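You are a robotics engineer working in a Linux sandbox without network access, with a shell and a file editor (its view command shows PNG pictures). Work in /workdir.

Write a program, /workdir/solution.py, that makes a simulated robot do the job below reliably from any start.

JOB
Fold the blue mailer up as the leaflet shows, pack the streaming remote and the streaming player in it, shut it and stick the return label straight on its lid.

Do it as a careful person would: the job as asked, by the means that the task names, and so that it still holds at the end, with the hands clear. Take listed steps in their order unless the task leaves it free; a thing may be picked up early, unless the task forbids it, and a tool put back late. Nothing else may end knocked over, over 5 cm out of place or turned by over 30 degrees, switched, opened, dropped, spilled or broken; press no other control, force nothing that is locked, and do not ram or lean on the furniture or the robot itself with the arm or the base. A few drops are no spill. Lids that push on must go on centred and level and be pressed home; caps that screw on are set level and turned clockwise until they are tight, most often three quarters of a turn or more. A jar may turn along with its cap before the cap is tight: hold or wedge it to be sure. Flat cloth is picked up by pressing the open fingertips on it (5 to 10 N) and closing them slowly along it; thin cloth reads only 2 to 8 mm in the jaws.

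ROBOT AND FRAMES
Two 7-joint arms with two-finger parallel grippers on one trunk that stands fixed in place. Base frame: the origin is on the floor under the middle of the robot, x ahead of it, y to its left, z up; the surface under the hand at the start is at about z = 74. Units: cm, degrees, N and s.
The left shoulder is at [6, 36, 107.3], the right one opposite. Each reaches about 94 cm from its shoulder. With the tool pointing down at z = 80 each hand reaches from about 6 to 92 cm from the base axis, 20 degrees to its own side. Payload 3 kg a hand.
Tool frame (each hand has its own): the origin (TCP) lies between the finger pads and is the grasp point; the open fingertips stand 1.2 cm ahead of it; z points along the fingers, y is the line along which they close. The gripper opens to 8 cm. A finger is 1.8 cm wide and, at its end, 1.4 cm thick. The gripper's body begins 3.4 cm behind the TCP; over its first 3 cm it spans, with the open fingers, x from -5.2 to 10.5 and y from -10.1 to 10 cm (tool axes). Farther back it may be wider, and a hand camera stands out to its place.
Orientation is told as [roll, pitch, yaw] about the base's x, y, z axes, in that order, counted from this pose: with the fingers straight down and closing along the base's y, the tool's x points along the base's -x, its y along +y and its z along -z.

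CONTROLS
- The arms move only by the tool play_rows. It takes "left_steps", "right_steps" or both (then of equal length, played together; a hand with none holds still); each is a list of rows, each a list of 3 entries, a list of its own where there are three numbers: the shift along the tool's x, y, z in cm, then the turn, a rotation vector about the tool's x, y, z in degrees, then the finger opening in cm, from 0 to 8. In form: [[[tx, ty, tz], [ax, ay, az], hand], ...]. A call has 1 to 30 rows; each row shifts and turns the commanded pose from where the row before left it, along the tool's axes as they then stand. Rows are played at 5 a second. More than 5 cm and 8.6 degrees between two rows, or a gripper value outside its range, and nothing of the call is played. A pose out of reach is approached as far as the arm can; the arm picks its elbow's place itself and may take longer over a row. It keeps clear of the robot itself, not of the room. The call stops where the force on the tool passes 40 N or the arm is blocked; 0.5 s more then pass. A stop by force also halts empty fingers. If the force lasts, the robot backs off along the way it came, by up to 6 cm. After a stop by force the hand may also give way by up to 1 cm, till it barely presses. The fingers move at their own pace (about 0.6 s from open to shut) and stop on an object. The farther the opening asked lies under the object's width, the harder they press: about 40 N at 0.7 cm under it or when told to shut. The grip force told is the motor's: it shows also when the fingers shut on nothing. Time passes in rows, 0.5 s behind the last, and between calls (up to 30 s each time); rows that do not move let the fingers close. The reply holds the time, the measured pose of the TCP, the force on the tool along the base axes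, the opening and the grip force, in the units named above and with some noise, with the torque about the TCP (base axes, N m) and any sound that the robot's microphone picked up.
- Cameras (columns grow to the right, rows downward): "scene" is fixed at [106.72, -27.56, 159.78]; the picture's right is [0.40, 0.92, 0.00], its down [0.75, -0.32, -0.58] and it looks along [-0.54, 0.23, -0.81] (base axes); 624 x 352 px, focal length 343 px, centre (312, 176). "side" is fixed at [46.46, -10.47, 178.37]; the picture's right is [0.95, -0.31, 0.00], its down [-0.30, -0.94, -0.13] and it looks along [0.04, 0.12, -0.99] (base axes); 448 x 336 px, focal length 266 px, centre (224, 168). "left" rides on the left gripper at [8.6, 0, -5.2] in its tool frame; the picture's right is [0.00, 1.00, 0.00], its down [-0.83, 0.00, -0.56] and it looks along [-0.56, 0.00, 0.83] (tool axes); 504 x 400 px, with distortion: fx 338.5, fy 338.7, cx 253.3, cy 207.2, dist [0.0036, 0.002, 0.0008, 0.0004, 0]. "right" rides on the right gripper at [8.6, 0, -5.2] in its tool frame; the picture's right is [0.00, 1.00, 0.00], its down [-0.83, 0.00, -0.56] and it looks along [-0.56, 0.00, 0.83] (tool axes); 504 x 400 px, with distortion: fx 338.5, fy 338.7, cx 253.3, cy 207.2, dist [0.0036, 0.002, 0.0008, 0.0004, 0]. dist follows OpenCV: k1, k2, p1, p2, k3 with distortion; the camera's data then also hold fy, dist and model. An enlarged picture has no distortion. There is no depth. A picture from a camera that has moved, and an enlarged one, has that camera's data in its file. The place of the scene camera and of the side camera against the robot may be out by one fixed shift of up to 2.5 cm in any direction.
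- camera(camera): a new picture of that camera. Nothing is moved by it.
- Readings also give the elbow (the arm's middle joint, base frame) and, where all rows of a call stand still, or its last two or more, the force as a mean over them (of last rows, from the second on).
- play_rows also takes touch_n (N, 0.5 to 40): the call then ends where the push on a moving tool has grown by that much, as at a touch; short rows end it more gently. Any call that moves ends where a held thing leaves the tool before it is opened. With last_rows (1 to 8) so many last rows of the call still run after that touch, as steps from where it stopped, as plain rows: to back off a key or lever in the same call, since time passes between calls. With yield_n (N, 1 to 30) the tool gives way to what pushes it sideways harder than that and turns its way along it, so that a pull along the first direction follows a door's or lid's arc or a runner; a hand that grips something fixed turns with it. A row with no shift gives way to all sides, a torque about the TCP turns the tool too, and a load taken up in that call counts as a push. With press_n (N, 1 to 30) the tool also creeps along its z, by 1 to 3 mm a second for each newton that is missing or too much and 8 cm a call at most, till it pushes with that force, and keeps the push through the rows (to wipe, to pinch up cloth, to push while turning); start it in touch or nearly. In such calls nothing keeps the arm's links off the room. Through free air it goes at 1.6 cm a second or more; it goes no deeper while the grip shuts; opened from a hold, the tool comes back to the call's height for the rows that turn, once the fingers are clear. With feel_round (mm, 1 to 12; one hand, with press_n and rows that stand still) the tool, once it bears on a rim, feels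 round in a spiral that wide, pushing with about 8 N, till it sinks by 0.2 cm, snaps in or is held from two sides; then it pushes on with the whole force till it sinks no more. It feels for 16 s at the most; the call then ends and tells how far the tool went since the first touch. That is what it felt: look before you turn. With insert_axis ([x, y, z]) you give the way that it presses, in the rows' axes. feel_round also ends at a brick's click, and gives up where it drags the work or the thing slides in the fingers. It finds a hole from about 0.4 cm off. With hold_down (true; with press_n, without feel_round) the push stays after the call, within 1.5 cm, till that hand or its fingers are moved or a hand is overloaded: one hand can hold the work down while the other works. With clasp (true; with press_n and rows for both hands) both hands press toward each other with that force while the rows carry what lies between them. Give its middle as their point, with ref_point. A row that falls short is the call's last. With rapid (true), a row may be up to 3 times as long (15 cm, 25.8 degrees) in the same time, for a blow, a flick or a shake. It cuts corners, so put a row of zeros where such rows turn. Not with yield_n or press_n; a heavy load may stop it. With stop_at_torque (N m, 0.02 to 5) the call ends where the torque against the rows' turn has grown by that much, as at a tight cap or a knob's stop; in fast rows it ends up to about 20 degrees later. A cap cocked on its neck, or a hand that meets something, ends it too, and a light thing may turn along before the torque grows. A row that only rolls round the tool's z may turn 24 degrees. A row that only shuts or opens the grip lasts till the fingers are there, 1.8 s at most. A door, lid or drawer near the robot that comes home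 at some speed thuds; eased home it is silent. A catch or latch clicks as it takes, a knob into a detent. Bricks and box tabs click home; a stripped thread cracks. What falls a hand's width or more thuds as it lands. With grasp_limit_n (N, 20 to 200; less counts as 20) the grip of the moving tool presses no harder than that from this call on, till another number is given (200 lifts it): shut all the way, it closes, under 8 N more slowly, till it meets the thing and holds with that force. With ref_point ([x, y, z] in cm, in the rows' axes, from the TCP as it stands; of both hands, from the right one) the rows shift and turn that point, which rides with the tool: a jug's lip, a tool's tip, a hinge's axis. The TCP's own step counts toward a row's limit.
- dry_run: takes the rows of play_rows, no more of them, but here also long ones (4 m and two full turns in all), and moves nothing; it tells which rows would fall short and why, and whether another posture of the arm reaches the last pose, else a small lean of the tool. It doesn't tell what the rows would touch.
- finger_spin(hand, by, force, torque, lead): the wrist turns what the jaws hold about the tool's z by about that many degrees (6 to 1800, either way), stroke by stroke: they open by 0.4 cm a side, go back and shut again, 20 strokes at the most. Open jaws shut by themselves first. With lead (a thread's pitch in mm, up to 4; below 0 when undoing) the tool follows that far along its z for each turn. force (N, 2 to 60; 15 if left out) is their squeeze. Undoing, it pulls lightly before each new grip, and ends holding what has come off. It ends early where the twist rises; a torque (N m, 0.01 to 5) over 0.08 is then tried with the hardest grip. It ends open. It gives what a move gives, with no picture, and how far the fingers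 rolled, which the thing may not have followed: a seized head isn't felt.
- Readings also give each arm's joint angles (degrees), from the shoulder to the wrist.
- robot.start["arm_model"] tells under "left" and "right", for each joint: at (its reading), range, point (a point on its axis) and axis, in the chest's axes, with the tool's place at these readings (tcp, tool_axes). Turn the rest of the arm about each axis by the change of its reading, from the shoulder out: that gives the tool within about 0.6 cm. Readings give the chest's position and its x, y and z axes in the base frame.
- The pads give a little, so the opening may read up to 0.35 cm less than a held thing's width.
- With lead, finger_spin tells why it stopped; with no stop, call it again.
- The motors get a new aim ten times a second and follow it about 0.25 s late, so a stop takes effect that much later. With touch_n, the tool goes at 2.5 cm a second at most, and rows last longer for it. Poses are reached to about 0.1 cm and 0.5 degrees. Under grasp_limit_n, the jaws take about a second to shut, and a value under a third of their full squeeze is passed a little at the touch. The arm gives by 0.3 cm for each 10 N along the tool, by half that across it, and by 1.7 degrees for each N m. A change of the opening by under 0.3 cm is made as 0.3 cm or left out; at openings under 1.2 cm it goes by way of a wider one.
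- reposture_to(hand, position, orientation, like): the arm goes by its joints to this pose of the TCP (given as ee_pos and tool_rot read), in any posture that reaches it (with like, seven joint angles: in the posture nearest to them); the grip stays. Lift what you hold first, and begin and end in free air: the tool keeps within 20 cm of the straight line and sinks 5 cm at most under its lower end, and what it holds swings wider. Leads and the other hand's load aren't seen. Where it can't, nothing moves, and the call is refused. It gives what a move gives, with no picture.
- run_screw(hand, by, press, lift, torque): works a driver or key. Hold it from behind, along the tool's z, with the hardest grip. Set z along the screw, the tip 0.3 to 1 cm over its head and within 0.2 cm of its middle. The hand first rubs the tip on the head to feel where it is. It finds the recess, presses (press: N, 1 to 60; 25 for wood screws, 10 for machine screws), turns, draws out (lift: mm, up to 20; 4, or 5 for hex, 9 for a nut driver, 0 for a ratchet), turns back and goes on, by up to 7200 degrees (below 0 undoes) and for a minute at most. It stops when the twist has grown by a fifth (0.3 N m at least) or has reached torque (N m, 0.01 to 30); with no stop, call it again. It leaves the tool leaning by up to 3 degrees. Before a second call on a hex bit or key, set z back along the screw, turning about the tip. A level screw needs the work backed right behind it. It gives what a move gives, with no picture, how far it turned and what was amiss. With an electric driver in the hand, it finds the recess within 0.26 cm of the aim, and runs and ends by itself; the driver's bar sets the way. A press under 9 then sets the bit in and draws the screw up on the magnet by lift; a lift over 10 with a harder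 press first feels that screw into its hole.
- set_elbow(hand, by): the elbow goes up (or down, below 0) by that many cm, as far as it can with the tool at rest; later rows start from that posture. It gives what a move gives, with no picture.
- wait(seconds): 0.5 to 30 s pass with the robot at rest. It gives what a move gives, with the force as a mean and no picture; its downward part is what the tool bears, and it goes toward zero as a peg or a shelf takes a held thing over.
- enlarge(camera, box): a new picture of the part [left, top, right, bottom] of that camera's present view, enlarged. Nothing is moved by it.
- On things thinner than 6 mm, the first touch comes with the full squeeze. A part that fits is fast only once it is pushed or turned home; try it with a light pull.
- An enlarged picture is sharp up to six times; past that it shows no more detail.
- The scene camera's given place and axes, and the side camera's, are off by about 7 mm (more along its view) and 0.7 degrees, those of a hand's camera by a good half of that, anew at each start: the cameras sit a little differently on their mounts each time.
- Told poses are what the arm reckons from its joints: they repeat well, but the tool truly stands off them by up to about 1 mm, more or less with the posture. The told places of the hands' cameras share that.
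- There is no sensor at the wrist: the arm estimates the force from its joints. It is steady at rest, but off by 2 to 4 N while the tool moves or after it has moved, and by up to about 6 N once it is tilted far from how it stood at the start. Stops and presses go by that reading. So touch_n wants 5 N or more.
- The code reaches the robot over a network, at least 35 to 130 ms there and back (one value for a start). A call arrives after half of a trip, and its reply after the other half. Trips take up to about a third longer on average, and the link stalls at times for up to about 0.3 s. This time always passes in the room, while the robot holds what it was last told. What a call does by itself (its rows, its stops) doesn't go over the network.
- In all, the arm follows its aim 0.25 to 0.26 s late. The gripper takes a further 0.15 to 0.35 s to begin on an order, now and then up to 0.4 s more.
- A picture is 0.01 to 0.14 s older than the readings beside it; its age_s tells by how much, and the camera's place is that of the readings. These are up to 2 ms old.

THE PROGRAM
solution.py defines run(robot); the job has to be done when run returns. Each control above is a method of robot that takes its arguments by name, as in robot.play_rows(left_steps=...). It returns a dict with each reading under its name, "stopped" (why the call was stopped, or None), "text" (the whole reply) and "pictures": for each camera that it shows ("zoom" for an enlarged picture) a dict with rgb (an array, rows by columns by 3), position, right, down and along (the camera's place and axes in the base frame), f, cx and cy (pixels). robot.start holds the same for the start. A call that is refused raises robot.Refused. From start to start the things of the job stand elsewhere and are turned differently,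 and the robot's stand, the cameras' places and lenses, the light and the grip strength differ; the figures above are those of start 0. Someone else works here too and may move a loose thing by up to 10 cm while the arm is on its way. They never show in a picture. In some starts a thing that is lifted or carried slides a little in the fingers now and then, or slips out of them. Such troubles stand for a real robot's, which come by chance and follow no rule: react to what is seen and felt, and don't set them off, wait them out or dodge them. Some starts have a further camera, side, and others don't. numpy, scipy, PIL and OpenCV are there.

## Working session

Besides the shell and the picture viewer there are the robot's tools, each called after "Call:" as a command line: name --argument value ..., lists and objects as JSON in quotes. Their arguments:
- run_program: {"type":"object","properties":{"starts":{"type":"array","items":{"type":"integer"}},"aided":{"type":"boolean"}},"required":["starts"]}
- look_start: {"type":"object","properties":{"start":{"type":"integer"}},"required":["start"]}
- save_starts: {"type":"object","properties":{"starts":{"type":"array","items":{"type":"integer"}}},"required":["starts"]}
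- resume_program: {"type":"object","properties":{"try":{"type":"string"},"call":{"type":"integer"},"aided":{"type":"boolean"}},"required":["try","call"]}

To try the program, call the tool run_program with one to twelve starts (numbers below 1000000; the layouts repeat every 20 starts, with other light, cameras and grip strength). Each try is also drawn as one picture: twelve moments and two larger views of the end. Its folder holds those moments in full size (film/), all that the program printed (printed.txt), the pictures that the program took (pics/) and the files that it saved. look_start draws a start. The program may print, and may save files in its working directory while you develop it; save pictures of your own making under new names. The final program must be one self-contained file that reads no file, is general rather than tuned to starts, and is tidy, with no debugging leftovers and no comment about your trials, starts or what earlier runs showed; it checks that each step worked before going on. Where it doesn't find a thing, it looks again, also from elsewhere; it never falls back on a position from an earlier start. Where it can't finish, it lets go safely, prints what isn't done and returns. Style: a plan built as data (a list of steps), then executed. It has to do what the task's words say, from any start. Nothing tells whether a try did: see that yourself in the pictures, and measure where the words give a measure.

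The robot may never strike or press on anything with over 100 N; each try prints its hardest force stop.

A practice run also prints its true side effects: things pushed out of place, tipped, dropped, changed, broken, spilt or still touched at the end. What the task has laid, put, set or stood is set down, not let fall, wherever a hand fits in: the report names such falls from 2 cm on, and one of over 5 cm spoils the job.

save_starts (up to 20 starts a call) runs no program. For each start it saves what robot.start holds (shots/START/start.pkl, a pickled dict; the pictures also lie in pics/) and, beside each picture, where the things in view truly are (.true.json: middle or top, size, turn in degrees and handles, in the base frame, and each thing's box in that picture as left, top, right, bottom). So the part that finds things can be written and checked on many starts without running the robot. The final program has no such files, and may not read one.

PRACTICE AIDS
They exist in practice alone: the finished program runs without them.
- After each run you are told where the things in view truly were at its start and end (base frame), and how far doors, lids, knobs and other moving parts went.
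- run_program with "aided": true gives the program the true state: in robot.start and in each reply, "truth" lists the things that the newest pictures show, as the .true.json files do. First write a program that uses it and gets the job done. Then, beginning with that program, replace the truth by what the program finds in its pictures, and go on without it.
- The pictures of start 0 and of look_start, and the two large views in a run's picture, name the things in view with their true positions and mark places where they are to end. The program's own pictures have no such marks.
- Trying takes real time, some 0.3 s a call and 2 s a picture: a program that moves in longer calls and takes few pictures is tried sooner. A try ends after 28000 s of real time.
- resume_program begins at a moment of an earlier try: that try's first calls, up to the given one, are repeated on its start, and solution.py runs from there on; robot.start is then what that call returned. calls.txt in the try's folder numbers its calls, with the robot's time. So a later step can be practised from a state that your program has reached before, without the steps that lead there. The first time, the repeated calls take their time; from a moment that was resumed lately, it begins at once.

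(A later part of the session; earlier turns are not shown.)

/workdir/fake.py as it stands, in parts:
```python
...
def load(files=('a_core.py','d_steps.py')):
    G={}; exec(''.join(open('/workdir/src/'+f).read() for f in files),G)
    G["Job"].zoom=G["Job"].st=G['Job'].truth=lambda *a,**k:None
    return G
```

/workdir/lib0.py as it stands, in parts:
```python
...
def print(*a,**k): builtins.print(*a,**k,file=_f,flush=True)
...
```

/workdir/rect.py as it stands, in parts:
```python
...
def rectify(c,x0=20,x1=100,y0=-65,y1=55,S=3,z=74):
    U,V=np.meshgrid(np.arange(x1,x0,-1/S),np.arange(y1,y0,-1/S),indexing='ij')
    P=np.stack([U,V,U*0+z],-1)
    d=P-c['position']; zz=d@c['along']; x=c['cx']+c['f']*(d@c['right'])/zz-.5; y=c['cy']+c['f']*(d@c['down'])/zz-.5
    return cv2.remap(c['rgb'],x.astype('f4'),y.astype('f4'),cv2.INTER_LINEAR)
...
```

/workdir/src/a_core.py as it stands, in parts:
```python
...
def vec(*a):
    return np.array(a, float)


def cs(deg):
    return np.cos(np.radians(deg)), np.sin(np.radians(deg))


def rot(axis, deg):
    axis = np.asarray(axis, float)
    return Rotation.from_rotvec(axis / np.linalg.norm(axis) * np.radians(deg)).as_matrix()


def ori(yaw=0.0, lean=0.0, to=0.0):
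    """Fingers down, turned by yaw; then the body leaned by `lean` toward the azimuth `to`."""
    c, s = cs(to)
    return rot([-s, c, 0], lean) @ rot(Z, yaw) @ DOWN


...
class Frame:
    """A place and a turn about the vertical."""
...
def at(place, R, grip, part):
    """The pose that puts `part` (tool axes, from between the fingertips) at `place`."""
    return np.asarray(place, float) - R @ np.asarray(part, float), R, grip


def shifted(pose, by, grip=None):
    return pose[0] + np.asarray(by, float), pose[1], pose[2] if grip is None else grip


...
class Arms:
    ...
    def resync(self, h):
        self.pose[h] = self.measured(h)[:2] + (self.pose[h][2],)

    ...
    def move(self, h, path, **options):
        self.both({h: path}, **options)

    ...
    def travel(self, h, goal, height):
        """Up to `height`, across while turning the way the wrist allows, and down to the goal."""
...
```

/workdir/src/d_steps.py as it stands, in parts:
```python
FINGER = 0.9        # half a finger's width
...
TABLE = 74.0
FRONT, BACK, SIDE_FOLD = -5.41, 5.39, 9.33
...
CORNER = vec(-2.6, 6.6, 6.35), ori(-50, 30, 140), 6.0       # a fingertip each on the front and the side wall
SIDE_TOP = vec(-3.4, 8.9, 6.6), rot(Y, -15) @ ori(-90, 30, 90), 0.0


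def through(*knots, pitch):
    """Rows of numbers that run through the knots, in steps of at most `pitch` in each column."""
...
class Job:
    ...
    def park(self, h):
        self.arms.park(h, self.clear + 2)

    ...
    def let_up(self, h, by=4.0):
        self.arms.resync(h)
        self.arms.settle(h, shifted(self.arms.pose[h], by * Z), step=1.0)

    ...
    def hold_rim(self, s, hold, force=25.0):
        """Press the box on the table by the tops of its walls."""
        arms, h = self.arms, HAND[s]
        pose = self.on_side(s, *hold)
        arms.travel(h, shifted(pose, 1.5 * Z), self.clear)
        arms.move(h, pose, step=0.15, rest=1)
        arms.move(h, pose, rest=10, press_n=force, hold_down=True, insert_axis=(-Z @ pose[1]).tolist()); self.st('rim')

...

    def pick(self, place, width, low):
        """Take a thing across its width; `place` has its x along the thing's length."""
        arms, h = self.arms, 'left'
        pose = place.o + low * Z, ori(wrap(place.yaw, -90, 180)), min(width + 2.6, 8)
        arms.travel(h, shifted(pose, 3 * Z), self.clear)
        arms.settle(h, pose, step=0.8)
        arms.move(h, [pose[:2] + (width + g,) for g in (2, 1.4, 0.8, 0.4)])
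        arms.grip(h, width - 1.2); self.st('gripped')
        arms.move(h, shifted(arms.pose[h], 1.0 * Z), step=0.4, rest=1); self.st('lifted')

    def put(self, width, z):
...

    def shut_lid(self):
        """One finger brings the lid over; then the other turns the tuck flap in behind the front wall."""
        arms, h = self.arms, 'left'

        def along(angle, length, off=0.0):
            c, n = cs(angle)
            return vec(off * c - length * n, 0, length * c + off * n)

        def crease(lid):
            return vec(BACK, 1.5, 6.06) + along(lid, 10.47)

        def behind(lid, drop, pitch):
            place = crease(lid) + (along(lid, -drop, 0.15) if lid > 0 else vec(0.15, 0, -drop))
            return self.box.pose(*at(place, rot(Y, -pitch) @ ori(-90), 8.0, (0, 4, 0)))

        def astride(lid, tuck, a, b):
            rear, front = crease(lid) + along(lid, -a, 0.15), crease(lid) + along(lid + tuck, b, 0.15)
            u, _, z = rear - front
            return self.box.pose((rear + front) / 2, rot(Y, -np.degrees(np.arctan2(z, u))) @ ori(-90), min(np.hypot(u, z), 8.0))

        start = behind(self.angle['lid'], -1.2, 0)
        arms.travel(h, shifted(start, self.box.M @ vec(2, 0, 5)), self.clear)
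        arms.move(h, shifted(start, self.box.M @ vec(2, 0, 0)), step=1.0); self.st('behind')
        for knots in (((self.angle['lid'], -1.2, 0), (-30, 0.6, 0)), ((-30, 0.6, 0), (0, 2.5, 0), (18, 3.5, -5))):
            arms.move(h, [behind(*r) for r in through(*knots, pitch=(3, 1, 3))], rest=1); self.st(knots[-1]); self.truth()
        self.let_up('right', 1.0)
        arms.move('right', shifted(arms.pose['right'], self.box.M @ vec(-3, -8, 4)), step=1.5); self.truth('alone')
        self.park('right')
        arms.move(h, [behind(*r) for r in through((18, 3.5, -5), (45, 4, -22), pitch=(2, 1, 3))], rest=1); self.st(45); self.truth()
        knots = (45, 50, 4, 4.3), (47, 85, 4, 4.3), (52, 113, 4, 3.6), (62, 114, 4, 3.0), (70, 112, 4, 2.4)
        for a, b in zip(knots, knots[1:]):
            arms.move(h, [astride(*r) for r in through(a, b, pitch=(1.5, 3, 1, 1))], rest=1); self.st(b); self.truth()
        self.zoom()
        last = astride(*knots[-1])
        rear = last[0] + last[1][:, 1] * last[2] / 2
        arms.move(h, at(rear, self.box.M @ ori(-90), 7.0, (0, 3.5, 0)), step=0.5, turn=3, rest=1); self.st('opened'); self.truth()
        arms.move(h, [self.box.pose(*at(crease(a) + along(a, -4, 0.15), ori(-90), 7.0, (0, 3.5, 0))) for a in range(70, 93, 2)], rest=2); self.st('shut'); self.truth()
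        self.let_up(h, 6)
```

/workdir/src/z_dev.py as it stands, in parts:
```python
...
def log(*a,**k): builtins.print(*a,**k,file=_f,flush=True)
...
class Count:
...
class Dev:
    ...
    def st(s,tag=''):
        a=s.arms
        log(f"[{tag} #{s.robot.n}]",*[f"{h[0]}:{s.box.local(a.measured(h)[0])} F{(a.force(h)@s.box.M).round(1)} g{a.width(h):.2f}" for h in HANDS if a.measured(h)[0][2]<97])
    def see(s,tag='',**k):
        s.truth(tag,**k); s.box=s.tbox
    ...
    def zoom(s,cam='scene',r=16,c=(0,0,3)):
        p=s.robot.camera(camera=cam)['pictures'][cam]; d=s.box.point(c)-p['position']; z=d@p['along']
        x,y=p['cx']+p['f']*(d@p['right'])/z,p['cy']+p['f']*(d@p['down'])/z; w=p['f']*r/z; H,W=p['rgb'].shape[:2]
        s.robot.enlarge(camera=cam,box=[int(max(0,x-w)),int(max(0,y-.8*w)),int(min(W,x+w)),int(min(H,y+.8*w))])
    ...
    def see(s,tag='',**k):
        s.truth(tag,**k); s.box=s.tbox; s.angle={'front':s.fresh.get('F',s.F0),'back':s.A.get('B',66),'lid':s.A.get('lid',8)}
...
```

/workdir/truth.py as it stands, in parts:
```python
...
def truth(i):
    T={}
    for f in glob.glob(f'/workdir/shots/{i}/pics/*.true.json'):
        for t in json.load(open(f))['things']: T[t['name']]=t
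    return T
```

View /workdir/runs/063_start12/film.png

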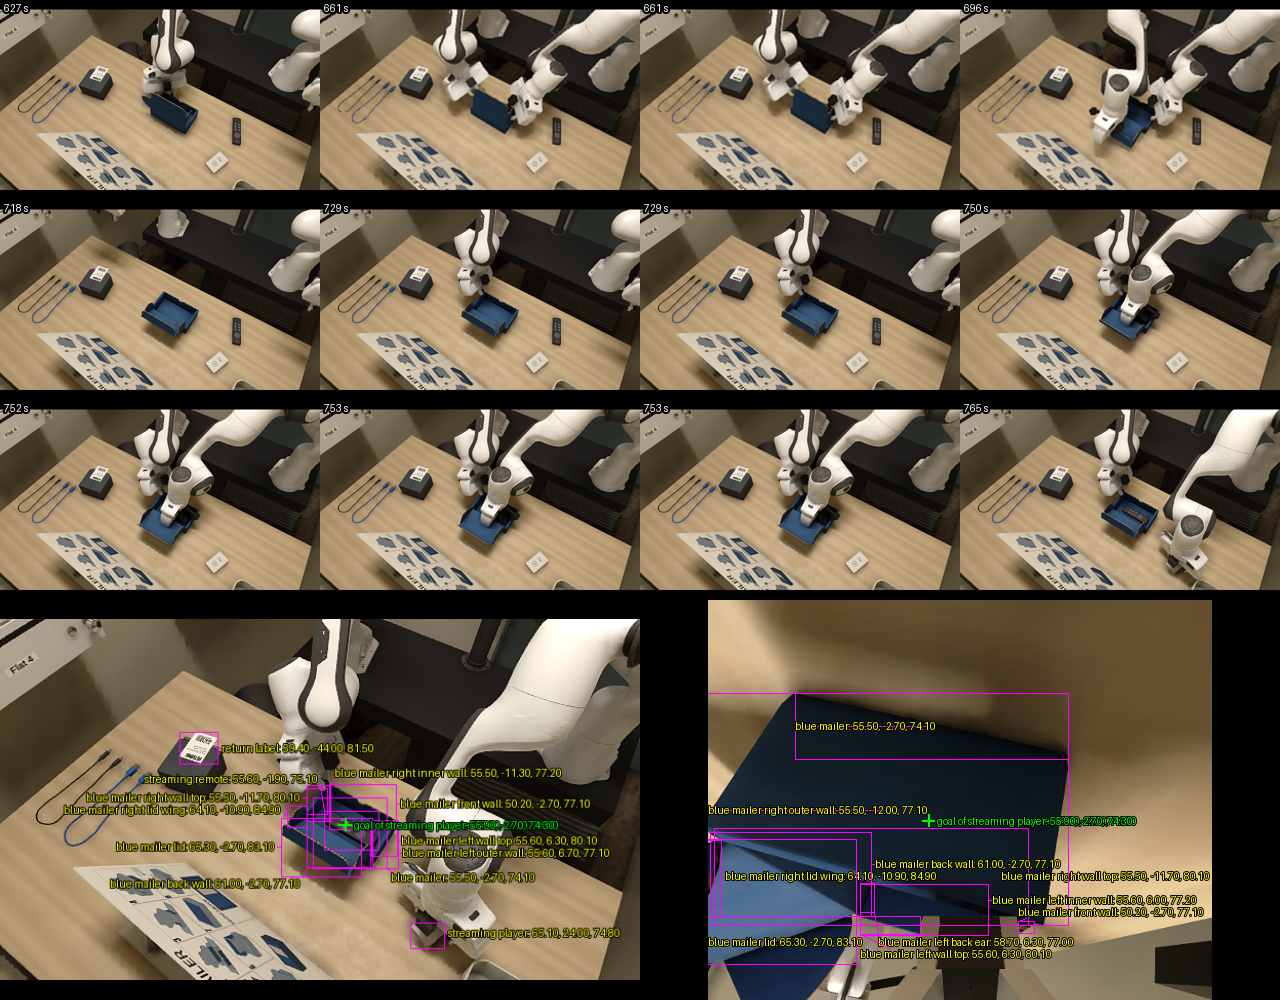

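```bash
cd /workdir && ./lg 220; ls shots/0 shots/0/pics 2>/dev/null; cat truth.py rect.py mont.py; ls runs | tail -3; ls runs/063_start12 runs/063_start12/pics | head -60
```

```text
/workdir/runs/063_start12
  <start #2> RFE=90 RO=90 RT=86 RW=92 | box [55.45 -2.74] 0.0 z 74.1 tilt 0
[rim #5] r:[-3.5  -8.85  6.74] F[-1.5  1.5 14.1] g0.00
  <held #7> B=90 F=91 LI=97 LO=90 LT=82 RFE=90 RI=94 RO=90 RT=86 RW=92 lid=-52 | box [55.48 -2.74] -0.4 z 74.1 tilt 0
[gripped #11] l:[-8.38 28.08  0.68] F[1.2 0.5 0.3] g3.54 r:[-3.47 -8.87  6.73] F[-1.5  1.3 15.9] g0.00
[lifted #12] l:[-8.34 28.04  1.66] F[ 1.4 -0.2 -0.5] g3.54 r:[-3.47 -8.88  6.73] F[-1.4  1.1 15.8] g0.00
[over #14] l:[-2.54  0.77  8.2 ] F[ 1.5 -0.4 -1.6] g3.54 r:[-3.46 -8.88  6.73] F[-1.8  1.1 15.9] g0.00
[in #15] l:[-0.    0.84  2.94] F[ 0.5 -0.9  0.5] g3.54 r:[-3.46 -8.89  6.73] F[-1.1  1.2 14.2] g0.00
  < #17> B=90 F=91 LBE=90 LI=97 LO=90 LT=82 LW=93 RFE=90 RI=94 RO=90 RT=86 lid=-69 | box [55.48 -2.74] -0.4 z 74.1 tilt 0
[down #18] l:[0.01 0.85 2.04] F[ 1.8 -0.6  1.4] g3.54 r:[-3.46 -8.89  6.73] F[-0.5  1.3 13.6] g0.00
  < #20> B=90 F=91 LBE=90 LI=97 LO=90 LT=82 LW=93 RFE=90 RI=94 RO=90 RT=86 lid=-82 | box [55.48 -2.74] -0.4 z 74.1 tilt 0
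  <let go #23> B=89 F=91 LBE=90 LI=97 LO=90 LT=82 LW=93 RFE=90 RI=94 RO=90 RT=86 lid=-82 | box [55.48 -2.72] -0.2 z 74.1 tilt 0
  STOP@28 stopped in row 2 (left hand): the force on the tool passed its limit at 47 N (the readings are from after the 
shots/0:
pics
start.pkl

shots/0/pics:
000_left.json
000_left.png
000_left.true.json
000_right.json
000_right.png
000_right.true.json
000_scene.json
000_scene.png
000_scene.true.json
000_side.json
000_side.png
000_side.true.json
import json,pickle,glob
def truth(i):
    T={}
    for f in glob.glob(f'/workdir/shots/{i}/pics/*.true.json'):
        for t in json.load(open(f))['things']: T[t['name']]=t
    return T
import cv2,pickle,numpy as np
def rectify(c,x0=20,x1=100,y0=-65,y1=55,S=3,z=74):
    U,V=np.meshgrid(np.arange(x1,x0,-1/S),np.arange(y1,y0,-1/S),indexing='ij')
    P=np.stack([U,V,U*0+z],-1)
    d=P-c['position']; zz=d@c['along']; x=c['cx']+c['f']*(d@c['right'])/zz-.5; y=c['cy']+c['f']*(d@c['down'])/zz-.5
    return cv2.remap(c['rgb'],x.astype('f4'),y.astype('f4'),cv2.INTER_LINEAR)
if __name__=='__main__':
    ims=[]
    for i in range(20):
        d=pickle.load(open(f'shots/{i}/start.pkl','rb'))
        im=rectify(d['pictures']['scene'])
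        for x in (30,40): cv2.line(im,(0,(100-x)*3),(360,(100-x)*3),(255,0,0),1)
        cv2.putText(im,str(i),(5,20),0,.7,(255,255,0),2); ims.append(im)
    cv2.imwrite('v/a.png',np.vstack([np.hstack(ims[k*4:k*4+4]) for k in range(5)])[...,::-1])
import sys,cv2,numpy as np,glob,os
def mont(files,out,cols=3,scale=1.0,rot=False):
    ims=[]
    for f in files:
        im=cv2.imread(f)
        if rot: im=im[::-1,::-1].copy()
        if scale!=1: im=cv2.resize(im,None,fx=scale,fy=scale,interpolation=cv2.INTER_AREA if scale<1 else cv2.INTER_CUBIC)
        cv2.putText(im,os.path.basename(f)[:-4],(3,14),0,.5,(0,255,255),1); ims.append(im)
    H=max(i.shape[0] for i in ims);W=max(i.shape[1] for i in ims)
    rows=(len(ims)+cols-1)//cols
    o=np.zeros((rows*H,cols*W,3),np.uint8)
    for k,i in enumerate(ims): o[k//cols*H:k//cols*H+i.shape[0],k%cols*W:k%cols*W+i.shape[1]]=i
    cv2.imwrite(out,o)
if __name__=='__main__':
    mont(sys.argv[4:],sys.argv[1],int(sys.argv[2]),abs(float(sys.argv[3])),float(sys.argv[3])<0)
061_start12
062_start12
063_start12
runs/063_start12:
calls.txt
film
film.png
log.txt
pics
printed.txt
solution.py

runs/063_start12/pics:
497_side.json
497_side.png
498_scene.json
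498_scene.png
499_side.json
499_side.png
503_scene.json
503_scene.png
504_side.json
504_side.png
513_scene.json
513_scene.png
514_side.json
514_side.png
516_scene.json
516_scene.png
517_side.json
517_side.png
519_scene.json
519_scene.png
520_side.json
520_side.png
```

```bash
cd /workdir && cat > v1.py <<'EOF'
import cv2,pickle,numpy as np
from rect import rectify
from truth import truth
ims=[]
for i in range(20):
    d=pickle.load(open(f'shots/{i}/start.pkl','rb'))
    cam='side' if 'side' in d['pictures'] else 'scene'
    im=rectify(d['pictures'][cam],x0=20,x1=105,y0=-5,y1=75,S=3)
    T=truth(i)
    for n in ('streaming remote','streaming player'):
        if n in T:
            c=T[n]['centre']; cv2.circle(im,(int((75-c[1])*3),int((105-c[0])*3)),3,(255,0,0),-1)
    cv2.putText(im,f'{i} {cam}',(5,20),0,.6,(255,255,0),2); ims.append(im)
    print(i,cam,[(n[10:],T[n]['centre'][:2],T[n]['yaw']) for n in('streaming remote','streaming player') if n in T])
cv2.imwrite('v/a.png',np.vstack([np.hstack(ims[k*5:k*5+5]) for k in range(4)])[...,::-1])
EOF
python3 v1.py
```

```text
0 side [('remote', [54.1, 37.2], 170.0), ('player', [64.4, 33.2], 165.0)]
1 side [('remote', [42.2, 32.7], -138.0), ('player', [54.8, 36.5], -20.0)]
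2 side [('remote', [47.8, 19.7], -15.0), ('player', [64.2, 20.4], 121.0)]
3 side [('remote', [54.1, 37.5], 101.0), ('player', [68.0, 29.6], 149.0)]
4 side [('remote', [57.1, 28.4], 11.0), ('player', [66.8, 21.1], -173.0)]
5 side [('remote', [55.5, 28.3], 64.0), ('player', [68.0, 27.9], 154.0)]
6 side [('remote', [57.5, 18.6], 78.0), ('player', [75.7, 21.1], -93.0)]
7 side [('remote', [53.0, 31.3], 104.0), ('player', [68.0, 20.6], -133.0)]
8 side [('remote', [54.0, 29.2], -96.0), ('player', [64.3, 16.0], -5.0)]
9 side [('remote', [53.3, 32.3], -76.0), ('player', [66.3, 29.8], 176.0)]
10 side [('remote', [37.6, 30.4], 104.0), ('player', [52.0, 26.8], -85.0)]
11 side [('remote', [44.3, 20.9], -64.0), ('player', [60.2, 17.0], -97.0)]
12 side [('remote', [47.3, 25.4], -68.0), ('player', [65.1, 24.0], -109.0)]
13 side [('remote', [47.2, 38.6], 169.0), ('player', [62.5, 30.9], 157.0)]
14 side [('remote', [53.5, 34.5], 5.0), ('player', [69.4, 33.7], 13.0)]
15 side [('remote', [53.1, 38.0], -94.0), ('player', [66.1, 33.1], -21.0)]
16 side [('remote', [42.2, 25.8], 11.0), ('player', [54.9, 20.8], 103.0)]
17 side [('remote', [38.3, 25.6], -79.0), ('player', [52.9, 30.4], 9.0)]
18 side [('remote', [57.0, 30.5], -122.0), ('player', [71.0, 26.7], -38.0)]
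19 side [('remote', [58.0, 28.8], 29.0), ('player', [75.9, 22.7], 177.0)]
```

View /workdir/v/a.png

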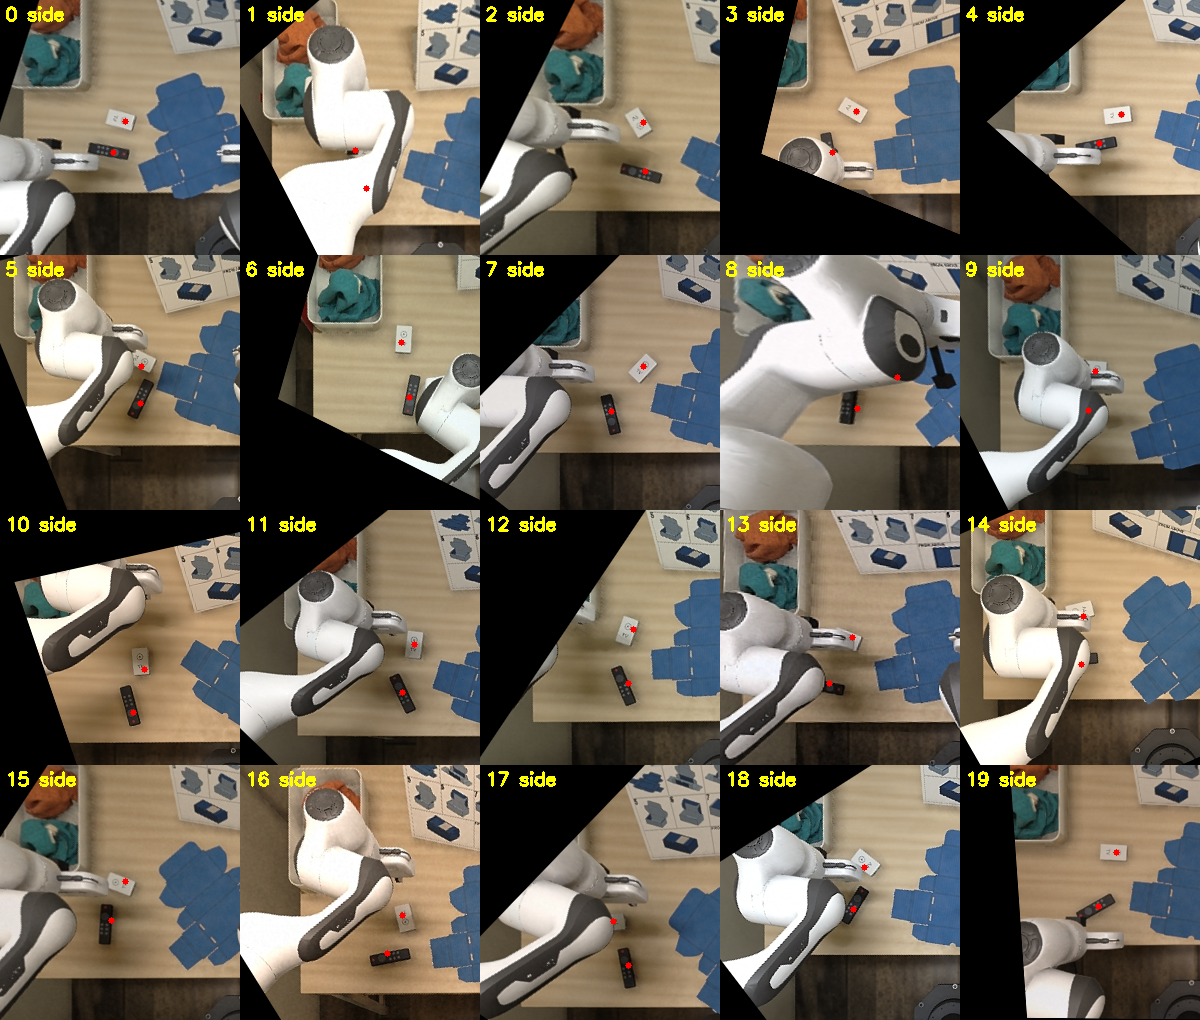

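```bash
cd /workdir && tail -12 runs/063_start12/calls.txt | cut -c1-150; python3 - <<'EOF'
import re
s=open('src/d_steps.py').read()
s=s.replace('''    def pick(self, place, width, low):''','''    def draw_near(self, place, top):
        """Draw a thing into the free room beside the box with a fingertip on its top."""
        arms, h = self.arms, 'left'
        pose = place.o + (top - 0.2) * Z, ori(55), 0.0
        arms.travel(h, shifted(pose, 1.5 * Z), self.clear)
        arms.move(h, pose, step=0.2, rest=1); self.st('on top')
        arms.move(h, shifted(pose, (-3, -4.5, 0)), step=0.5, rest=1); self.st('drawn')
        self.let_up(h)

    def pick(self, place, width, low):''')
open('src/d_steps.py','w').write(s)
EOF
cat > src/y_run.py <<'EOF'


def run(robot):
    robot=Count(robot)
    J=type('J',(Job,Dev),{})(robot); arms=J.arms
    J.see('start'); J.edge=36; J.clear=TABLE+20
    J.draw_near(Frame((65.1,24,74),-19),1.7); J.park('left'); J.see('drawn'); p=J.T['streaming player']; log(p)
    J.pick(Frame((*p['centre'][:2],74),p['yaw']+90),5.2,0.5); J.put(5.2,2.5)
    J.park('left'); J.see('packed'); J.zoom(); log({k:v for k,v in J.T.items() if 'stream' in k})
    J.angle['lid']=J.A.get('lid',-56); J.shut_lid(); J.park('left'); J.see('end'); J.zoom()
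EOF
./mk
```

```text
452 749.7 s camera
453 751.5 s play_rows
454 751.5 s camera
455 751.6 s camera
456 753.2 s play_rows
457 753.3 s camera
458 753.3 s camera
459 756.7 s play_rows
460 758.3 s play_rows
461 762.5 s play_rows
462 764.3 s play_rows
463 765.3 s play_rows
```

Call:
resume_program --try "063_start12" --call 460 --aided true

```text
start 12: the program crashed; ended at 822 s after 41 calls; force stops 1, the hardest at 42 N; side effects: rp box flap is still touched; rp box right side is still touched; rp box right roll is still touched; picture: runs/064_start12/film.png
truly, at the start (base frame, cm): blue mailer middle [55.3, -5.3, 74.1], turned -87.0 degrees; streaming remote middle [47.3, 25.4, 74.8], turned -68.0 degrees; blue mailer inside top [55.7, -5.3, 74.3], turned -87.0 degrees; streaming player middle [65.1, 24.0, 74.8], turned -109.0 degrees; return label middle [59.4, -44.0, 81.5], turned -78.0 degrees; blue mailer right inner wall middle [56.2, -24.1, 74.1], turned to 0.0 degrees (shut 90.0, open 0.0); blue mailer right wall top middle [56.1, -20.9, 74.1], turned to 0.0 degrees (shut 90.0, open 0.0); blue mailer right outer wall middle [55.9, -17.6, 74.1], turned to -0.0 degrees (shut 90.0, open 0.0); blue mailer right front ear middle [47.7, -17.1, 74.1], turned to -0.0 degrees (shut 90.0, open 0.0); blue mailer right back ear middle [64.1, -16.3, 74.1], turned to 0.0 degrees (shut 90.0, open 0.0); label feeder middle [63.4, -43.1, 77.7], turned -78.0 degrees; blue mailer front wall middle [47.0, -5.8, 74.1], turned to 0.0 degrees (shut 90.0, open 0.0); blue mailer right lid wing middle [72.4, -14.8, 74.1], turned to 0.0 degrees (shut 90.0, open 0.0); blue mailer left inner wall middle [54.3, 13.5, 74.1], turned to 0.0 degrees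 (shut 90.0, open 0.0); blue mailer back wall middle [63.6, -4.9, 74.1], turned to -0.0 degrees (shut 90.0, open 0.0); blue mailer left wall top middle [54.5, 10.2, 74.1], turned to 0.0 degrees (shut 90.0, open 0.0)
truly, at the end (base frame, cm): blue mailer middle [55.7, -2.8, 74.1], turned -91.0 degrees; streaming remote middle [55.7, -2.0, 75.1], turned -1.0 degrees; blue mailer inside top [56.1, -2.8, 74.3], turned -91.0 degrees; streaming player middle [55.4, -1.8, 76.7], turned -179.0 degrees; return label middle [59.4, -44.0, 81.5], turned -78.0 degrees; blue mailer tuck flap middle [60.1, -2.9, 90.7], turned to 91.9 degrees (shut 90.0, open 0.0); blue mailer right wall top middle [55.5, -11.8, 80.1], turned to 85.6 degrees (shut 90.0, open 0.0); blue mailer right inner wall middle [55.5, -11.4, 77.2], turned to 93.7 degrees (shut 90.0, open 0.0); blue mailer right outer wall middle [55.5, -12.1, 77.1], turned to 89.8 degrees (shut 90.0, open 0.0); blue mailer lid middle [61.8, -2.9, 85.2], turned to -11.1 degrees (shut 90.0, open 0.0); blue mailer right lid wing middle [59.6, -11.0, 85.6], turned to 91.5 degrees (shut 90.0, open 0.0); blue mailer left lid wing middle [59.9, 5.2, 85.6], turned to 93.1 degrees (shut 90.0, open 0.0); blue mailer front wall middle [50.2, -2.7, 77.1], turned to 89.4 degrees (shut 90.0, open 0.0); blue mailer left wall top middle [55.8, 6.2, 80.1], turned to 82.0 degrees (shut 90.0, open 0.0); blue mailer back wall middle [61.0, -2.9, 77.1], turned to 91.3 degrees (shut 90.0, open 0.0); blue mailer left inner wall middle [55.8, 5.9, 77.2], turned to 97.2 degrees (shut 90.0, open 0.0)
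truly, parts that move: blue mailer right inner wall turns from 90 (shut) to 0 (open) degrees: 0 at the start, 0 to 93.7 on the way, 93.7 at the end; blue mailer right wall top turns from 90 (shut) to 0 (open) degrees: 0 at the start, 0 to 85.6 on the way, 85.6 at the end; blue mailer right outer wall turns from 90 (shut) to 0 (open) degrees: -0 at the start, -0 to 89.8 on the way, 89.8 at the end; blue mailer right front ear turns from 90 (shut) to 0 (open) degrees: -0 at the start, -0 to -0 on the way, -0 at the end; blue mailer right back ear turns from 90 (shut) to 0 (open) degrees: 0 at the start, 0 to 0 on the way, 0 at the end; blue mailer front wall turns from 90 (shut) to 0 (open) degrees: 0 at the start, 0 to 90.8 on the way, 89.4 at the end; blue mailer right lid wing turns from 90 (shut) to 0 (open) degrees: 0 at the start, 0 to 91.6 on the way, 91.5 at the end; blue mailer left inner wall turns from 90 (shut) to 0 (open) degrees: 0 at the start, 0 to 97.3 on the way, 97.2 at the end
Traceback (most recent call last):
  File "solution.py", line 723, in run
    J.angle['lid']=J.A.get('lid',-56); J.shut_lid(); J.park('left'); J.see('end'); J.zoom()
                                       ~~~~~~~~~~^^
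  File "solution.py", line 627, in shut_lid
    arms.move(h, [behind(*r) for r in through(*knots, pitch=(3, 1, 3))], rest=1); self.st(knots[-1]); self.truth()
    ~~~~~~~~~^^^^^^^^^^^^^^^^^^^^^^^^^^^^^^^^^^^^^^^^^^^^^^^^^^^^^^^^^^^^^^^^^^^
  File "solution.py", line 142, in move
    self.both({h: path}, **options)
    ~~~~~~~~~^^^^^^^^^^^^^^^^^^^^^^
  File "solution.py", line 139, in both
    raise Trouble(stopped)
<run_path>.Trouble: stopped in row 16 (left hand): the force on the tool passed its limit at 42 N (the readings are from after the stop); the commanded pose is now the measured one
```

```bash
cd /workdir && ./lg 200
```

```text
/workdir/runs/064_start12
  <start #2> B=89 F=91 LI=97 LO=90 LT=82 LW=93 RI=94 RO=90 RT=86 RW=92 lid=-54 tuck=59 | box [55.48 -2.72] -0.2 z 74.1 tilt 0
[on top #4] l:[ 9.61 26.79  1.72] F[ 0.3 -1.1  5.2] g0.00 r:[-3.46 -8.89  6.73] F[-0.8  1.4 15.9] g0.00
[drawn #5] l:[ 6.68 22.29  1.73] F[0.1 0.  6.6] g0.00 r:[-3.45 -8.89  6.73] F[-0.7  1.5 15.8] g0.00
    swing@8 l [-11 -24  -1 144   0  61 -11] 
  <drawn #11> B=89 F=91 LI=97 LO=90 LT=82 LW=93 RI=94 RO=90 RT=86 RW=92 lid=-54 tuck=59 | box [55.5  -2.72] -0.0 z 74.1 tilt 0
{'name': 'streaming player', 'centre': [62.2, 19.5, 74.8], 'size': [5.2, 8.8, 1.7], 'yaw': -110.0, 'tilt': 0, 'foot_top_z': [74.0, 75.7], '_k': 2}
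[gripped #15] l:[ 6.71 22.13  0.51] F[ 1.1 -0.3  0.3] g5.15 r:[-3.49 -8.89  6.71] F[-1.2  0.6 15.1] g0.00
[lifted #16] l:[ 6.75 22.22  1.49] F[ 1.  -0.7  0.1] g5.15 r:[-3.49 -8.89  6.71] F[-1.3  0.6 15.1] g0.00
[over #18] l:[-2.52  0.79  8.24] F[ 0.9  0.1 -0.5] g5.15 r:[-3.48 -8.89  6.71] F[-0.9  0.6 14.8] g0.00
[in #19] l:[-0.01  0.81  3.54] F[1.1 0.1 1. ] g5.15 r:[-3.48 -8.89  6.71] F[-0.7  0.6 14.7] g0.00
  < #21> B=89 F=91 LI=97 LO=90 LT=82 LW=93 RI=94 RO=90 RT=86 RW=92 lid=-61 tuck=59 | box [55.82 -2.9 ] -2.1 z 74.1 tilt 0
[down #22] l:[0.07 0.79 2.7 ] F[ 2.2 -0.7  5.4] g5.15 r:[-3.48 -8.89  6.71] F[-0.7  0.6 14.5] g0.00
  < #24> B=89 F=90 LO=90 LT=82 LW=93 RI=94 RO=90 RT=86 RW=92 lid=-72 tuck=59 | box [55.82 -2.9 ] -2.1 z 74.1 tilt 0
  <let go #27> B=89 F=89 LO=90 LT=82 LW=93 RI=94 RO=90 RT=86 RW=92 lid=-70 tuck=59 | box [55.7 -2.8] -1.2 z 74.1 tilt 0
    swing@30 l [-12 -24   1 144   1  60 -12] 
  <packed #33> B=89 F=89 LI=97 LO=90 LT=82 LW=93 RI=94 RO=90 RT=86 RW=92 lid=-54 tuck=59 | box [55.7 -2.8] -1.2 z 74.1 tilt 0
{'streaming remote': {'name': 'streaming remote', 'centre': [55.7, -2.0, 75.1], 'size': [3.6, 13.2, 1.6], 'yaw': -1.0, 'tilt': 0, 'foot_top_z': [74.3, 75.9], '_k': 6}, 'streaming player': {'name': 'st
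[behind #37] l:[12.03  1.53 13.32] F[ 0.4 -0.5  1.6] g7.94 r:[-3.48 -8.88  6.7 ] F[-1.   0.6 14.5] g0.00
[(-30, 0.6, 0) #38] l:[ 7.05  1.55 15.03] F[6.3 2.3 8.2] g8.01 r:[-3.48 -8.88  6.7 ] F[-0.6  0.8 14.4] g0.00
  < #40> B=91 F=89 LBE=90 LT=82 LW=93 RI=94 RO=90 RT=86 RW=92 lid=-38 tuck=81 | box [55.7  -2.79] -1.2 z 74.1 tilt 0
  STOP@41 stopped in row 16 (left hand): the force on the tool passed its limit at 42 N (the readings are from after the
```

```bash
cd /workdir && ls runs/064_start12/film runs/064_start12/pics | grep png | tr '\n' ' '; python3 mont.py v/a.png 2 1.0 $(ls runs/064_start12/film/*.png | tail -4)
```

```text
00_718s.png 01_757s.png 02_758s.png 03_778s.png 04_795s.png 05_797s.png 06_797s.png 07_800s.png 08_809s.png 09_809s.png 10_818s.png 11_822s.png 526_scene.png 527_side.png 535_scene.png 536_side.png 545_scene.png 546_side.png 548_scene.png 549_side.png 551_scene.png 552_side.png 557_scene.png 558_side.png 559_scene.png 560_zoom.png 564_scene.png 565_side.png 
```

View /workdir/runs/064_start12/film.png

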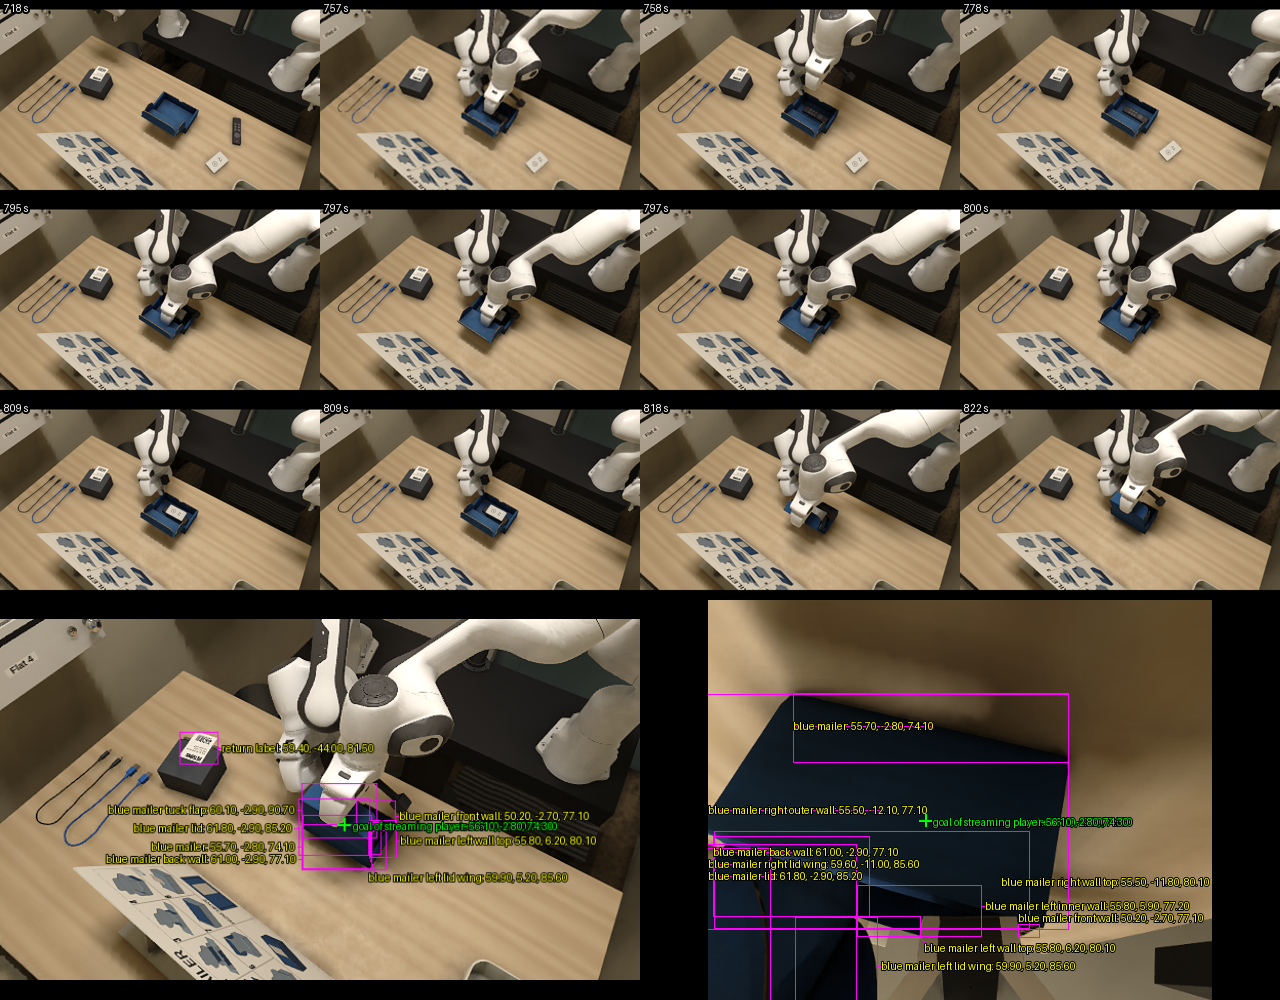

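```bash
cd /workdir && python3 - <<'EOF'
s=open('src/d_steps.py').read()
s=s.replace('''SIDE_TOP = vec(-3.4, 8.9, 6.6), rot(Y, -15) @ ori(-90, 30, 90), 0.0
''','''SIDE_TOP = vec(-3.4, 8.9, 6.6), rot(Y, -15) @ ori(-90, 30, 90), 0.0
ASIDE = vec(-3.9, 8.7, 6.85), ori(-90, 45, 90), 0.0          # on the side wall, clear of the closing lid
''')
old=s[s.index("        start = behind(self.angle['lid'], -1.2, 0)"):s.index("        knots = (45, 50, 4, 4.3)")]
new='''        def over(lid):
            return behind(lid, min(4.0, 4.4 - 5.3 * cs(lid + 59)[0]), -np.interp(lid, (15, 45), (0, 22)))

        start = over(self.angle['lid'])
        arms.travel(h, shifted(start, self.box.M @ vec(2, 0, 5)), self.clear)
        arms.move(h, shifted(start, self.box.M @ vec(2, 0, 0)), step=1.0); self.st('behind')
        for a, b in ((self.angle['lid'], -30), (-30, 0), (0, 18), (18, 36)):
            arms.move(h, [over(*r) for r in through((a,), (b,), pitch=3)], rest=1); self.st(b); self.truth()
        arms.resync('right')
        arms.move('right', shifted(arms.pose['right'], self.box.M @ vec(-1, -8, 4)), step=1.5); self.truth('alone')
        self.park('right')
        arms.move(h, [over(a) for a in range(36, 46, 2)], rest=1); self.st(45); self.truth()
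'''
s=s.replace(old,new)
open('src/d_steps.py','w').write(s)
EOF
cat > src/y_run.py <<'EOF'


def run(robot):
    robot=Count(robot)
    J=type('J',(Job,Dev),{})(robot); arms=J.arms
    J.see('start'); J.edge=36; J.clear=TABLE+13
    J.let_up('right'); J.see('up'); J.hold_rim(-1,ASIDE,15); J.see('held'); J.clear=TABLE+20
    J.angle['lid']=J.A.get('lid',-56); J.shut_lid(); J.park('left'); J.see('end'); J.zoom()
EOF
./mk
```

```text
(no output)
```

Call:
resume_program --try "064_start12" --call 493 --aided true

```text
start 12: the program crashed; ended at 834 s after 20 calls; force stops 1, the hardest at 43 N; side effects: rp box flap is still touched; rp box right roll is still touched; picture: runs/065_start12/film.png
truly, at the start (base frame, cm): blue mailer middle [55.3, -5.3, 74.1], turned -87.0 degrees; streaming remote middle [47.3, 25.4, 74.8], turned -68.0 degrees; blue mailer inside top [55.7, -5.3, 74.3], turned -87.0 degrees; streaming player middle [65.1, 24.0, 74.8], turned -109.0 degrees; return label middle [59.4, -44.0, 81.5], turned -78.0 degrees; blue mailer right inner wall middle [56.2, -24.1, 74.1], turned to 0.0 degrees (shut 90.0, open 0.0); blue mailer right wall top middle [56.1, -20.9, 74.1], turned to 0.0 degrees (shut 90.0, open 0.0); blue mailer right outer wall middle [55.9, -17.6, 74.1], turned to -0.0 degrees (shut 90.0, open 0.0); blue mailer right front ear middle [47.7, -17.1, 74.1], turned to -0.0 degrees (shut 90.0, open 0.0); blue mailer right back ear middle [64.1, -16.3, 74.1], turned to 0.0 degrees (shut 90.0, open 0.0); label feeder middle [63.4, -43.1, 77.7], turned -78.0 degrees; blue mailer front wall middle [47.0, -5.8, 74.1], turned to 0.0 degrees (shut 90.0, open 0.0); blue mailer right lid wing middle [72.4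, -14.8, 74.1], turned to 0.0 degrees (shut 90.0, open 0.0); blue mailer left inner wall middle [54.3, 13.5, 74.1], turned to 0.0 degrees (shut 90.0, open 0.0); blue mailer back wall middle [63.6, -4.9, 74.1], turned to -0.0 degrees (shut 90.0, open 0.0); blue mailer left wall top middle [54.5, 10.2, 74.1], turned to 0.0 degrees (shut 90.0, open 0.0)
truly, at the end (base frame, cm): blue mailer middle [55.7, -2.8, 74.1], turned -91.0 degrees; streaming remote middle [55.7, -2.0, 75.1], turned -1.0 degrees; blue mailer inside top [56.1, -2.8, 74.3], turned -91.0 degrees; streaming player middle [55.4, -1.8, 76.7], turned -179.0 degrees; return label middle [59.4, -44.0, 81.5], turned -78.0 degrees; blue mailer tuck flap middle [59.3, -2.9, 90.6], turned to 92.8 degrees (shut 90.0, open 0.0); blue mailer right wall top middle [55.5, -11.8, 80.1], turned to 85.6 degrees (shut 90.0, open 0.0); blue mailer right front ear middle [52.4, -11.7, 77.0], turned to 89.5 degrees (shut 90.0, open 0.0); blue mailer right outer wall middle [55.5, -12.2, 77.1], turned to 89.5 degrees (shut 90.0, open 0.0); blue mailer right inner wall middle [55.5, -11.4, 77.2], turned to 93.7 degrees (shut 90.0, open 0.0); blue mailer lid middle [61.4, -2.9, 85.3], turned to -6.4 degrees (shut 90.0, open 0.0); blue mailer right back ear middle [58.4, -11.9, 76.9], turned to 89.5 degrees (shut 90.0, open 0.0); blue mailer right lid wing middle [59.1, -11.0, 85.5], turned to 91.5 degrees (shut 90.0, open 0.0); blue mailer left lid wing middle [59.4, 5.2, 85.5], turned to 93.1 degrees (shut 90.0, open 0.0); blue mailer front wall middle [50.2, -2.7, 77.1], turned to 89.4 degrees (shut 90.0, open 0.0); blue mailer left wall top middle [55.9, 6.2, 80.1], turned to 82.0 degrees (shut 90.0, open 0.0)
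truly, parts that move: blue mailer right inner wall turns from 90 (shut) to 0 (open) degrees: 0 at the start, 0 to 93.7 on the way, 93.7 at the end; blue mailer right wall top turns from 90 (shut) to 0 (open) degrees: 0 at the start, 0 to 85.6 on the way, 85.6 at the end; blue mailer right outer wall turns from 90 (shut) to 0 (open) degrees: -0 at the start, -0 to 89.7 on the way, 89.5 at the end; blue mailer right front ear turns from 90 (shut) to 0 (open) degrees: -0 at the start, -0 to 89.5 on the way, 89.5 at the end; blue mailer right back ear turns from 90 (shut) to 0 (open) degrees: 0 at the start, 0 to 89.5 on the way, 89.5 at the end; blue mailer front wall turns from 90 (shut) to 0 (open) degrees: 0 at the start, 0 to 90.6 on the way, 89.4 at the end; blue mailer right lid wing turns from 90 (shut) to 0 (open) degrees: 0 at the start, 0 to 91.6 on the way, 91.5 at the end; blue mailer left inner wall turns from 90 (shut) to 0 (open) degrees: 0 at the start, 0 to 97.3 on the way, 97.2 at the end
Traceback (most recent call last):
  File "solution.py", line 725, in run
    J.angle['lid']=J.A.get('lid',-56); J.shut_lid(); J.park('left'); J.see('end'); J.zoom()
                                       ~~~~~~~~~~^^
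  File "solution.py", line 631, in shut_lid
    arms.move(h, [over(*r) for r in through((a,), (b,), pitch=3)], rest=1); self.st(b); self.truth()
    ~~~~~~~~~^^^^^^^^^^^^^^^^^^^^^^^^^^^^^^^^^^^^^^^^^^^^^^^^^^^^^^^^^^^^^
  File "solution.py", line 142, in move
    self.both({h: path}, **options)
    ~~~~~~~~~^^^^^^^^^^^^^^^^^^^^^^
  File "solution.py", line 139, in both
    raise Trouble(stopped)
<run_path>.Trouble: stopped in row 7 (left hand): the force on the tool passed its limit at 43 N (the readings are from after the stop); the commanded pose is now the measured one
```

```bash
cd /workdir && ./lg 200
```

```text
/workdir/runs/065_start12
  <start #2> B=89 F=89 LI=97 LT=82 RBE=90 RFE=90 RI=94 RO=90 RT=86 RW=92 lid=-54 | box [55.7  -2.79] -1.2 z 74.1 tilt 0
  <up #5> B=89 F=89 LI=97 LT=82 RBE=90 RFE=90 RI=94 RO=90 RT=86 RW=92 lid=-54 | box [55.7  -2.79] -1.2 z 74.1 tilt 0
[rim #9] r:[-3.79 -8.73  6.84] F[-2.1  1.7 12.4] g0.00
  <held #11> B=89 F=89 LI=97 LT=82 RBE=90 RFE=90 RI=94 RO=90 RT=86 RW=92 lid=-54 | box [55.7  -2.79] -1.2 z 74.1 tilt 0
[behind #13] l:[12.1   1.51 13.13] F[ 1.6 -0.5  0.5] g7.94 r:[-3.78 -8.71  6.83] F[-3.   1.  15.5] g0.00
[-30 #14] l:[ 6.91  1.5  15.51] F[ 3.  -0.4  4.1] g7.99 r:[-3.78 -8.71  6.83] F[-3.  1. 15.] g0.00
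  < #16> B=91 F=89 LW=93 RBE=90 RFE=90 RI=94 RO=90 RT=86 RW=92 lid=-36 tuck=61 | box [55.7  -2.79] -1.2 z 74.1 tilt 0
[0 #17] l:[ 2.12  1.49 16.21] F[ 4.7  5.3 24.6] g8.01 r:[-3.78 -8.71  6.83] F[-2.2  1.1 14.3] g0.00
  < #19> F=89 LT=82 LW=93 RBE=90 RFE=90 RI=94 RO=90 RT=86 RW=92 lid=-11 tuck=107 | box [55.7  -2.79] -1.2 z 74.1 tilt 0
  STOP@20 stopped in row 7 (left hand): the force on the tool passed its limit at 43 N (the readings are from after the 
```

```bash
cd /workdir && python3 - <<'EOF'
s=open('src/d_steps.py').read()
old=s[s.index("    def shut_lid(self):"):]
new='''    def on_lid(self, lid, below, tuck=None):
        """A point on the lid's outer face, `below` its front crease, or as far down the tuck flap."""
        def along(angle, length, off):
            c, n = cs(angle)
            return vec(off * c - length * n, 0, length * c + off * n)

        return vec(BACK, 0, 6.06) + along(lid, 10.47, 0) + (along(lid, -below, 0.15) if tuck is None else along(lid + tuck, below, 0.15))

    def bring_over(self):
        """Push the lid down from behind with the side of the fingers, which sets its crease."""
        arms, h = self.arms, 'left'

        def pose(lid):
            place, up = (self.on_lid(lid, 1.6), 0) if lid > 0 else (self.on_lid(lid, 0), 1.6)
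            return self.box.pose(*at(place + 2 * Y, ori(0, np.interp(lid, (-35, 0), (10, 0)), 0), 4.0, (FINGER, 0, -up)))

        start = shifted(pose(self.angle['lid']), self.box.M @ vec(2, 0, 0))
        arms.travel(h, shifted(start, 7 * Z), self.clear)
        arms.move(h, start, step=1.0); self.st('behind')
        for a, b in ((self.angle['lid'], -30), (-30, 0), (0, 38)):
            arms.move(h, [pose(*r) for r in through((a,), (b,), pitch=3)], rest=1); self.st(b); self.truth()
        arms.resync('right')
        arms.move('right', shifted(arms.pose['right'], self.box.M @ vec(-1, -8, 4)), step=1.5); self.truth('alone')
        self.park('right')
        for a, b in ((38, 60), (60, 80)):
            arms.move(h, [pose(*r) for r in through((a,), (b,), pitch=3)], rest=1); self.st(b); self.truth()
        arms.move(h, [pose(a) for a in range(76, 10, -4)])
        self.let_up(h, 6)

    def tuck_in(self):
        """Turn the tuck flap in between the fingers, lead it behind the front wall and press the lid home."""
        arms, h = self.arms, 'left'

        def astride(lid, tuck, a, b):
            rear, front = self.on_lid(lid, a), self.on_lid(lid, b, tuck)
            u, _, z = rear - front
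            return self.box.pose((rear + front) / 2, rot(Y, -np.degrees(np.arctan2(z, u))) @ ori(-90), min(np.hypot(u, z), 8.0))

        def pressing(lid, pitch=0.0, opening=7.0):
            return self.box.pose(*at(self.on_lid(lid, 4), rot(Y, -pitch) @ ori(-90), opening, (0, opening / 2, 0)))

        arms.travel(h, shifted(pressing(self.angle['lid'], 0, 8), 5 * Z + self.box.M @ X), self.clear)
        arms.move(h, [shifted(pressing(self.angle['lid'], 0, 8), self.box.M @ X), pressing(45, 0, 8)], step=0.6); self.st('on'); self.truth()
        knots = (45, 50, 4, 4.3), (47, 85, 4, 4.3), (52, 113, 4, 3.6), (62, 114, 4, 3.0), (70, 112, 4, 2.4)
        for a, b in zip(knots, knots[1:]):
            arms.move(h, [astride(*r) for r in through(a, b, pitch=(1.5, 3, 1, 1))], rest=1); self.st(b); self.truth()
        self.zoom()
        arms.move(h, pressing(70), step=0.5, turn=3, rest=1); self.st('opened'); self.truth()
        arms.move(h, [pressing(a) for a in range(70, 93, 2)], rest=2); self.st('shut'); self.truth()
        self.let_up(h, 6)
'''
s=s.replace(old,new)
open('src/d_steps.py','w').write(s)
EOF
cat > src/y_run.py <<'EOF'


def run(robot):
    robot=Count(robot)
    J=type('J',(Job,Dev),{})(robot); arms=J.arms
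    J.see('start'); J.edge=36; J.clear=TABLE+20
    J.angle['lid']=J.A.get('lid',-56); J.bring_over(); J.park('left'); J.see('over'); J.zoom()
    J.tuck_in(); J.park('left'); J.see('end'); J.zoom()
EOF
./mk
```

```text
(no output)
```

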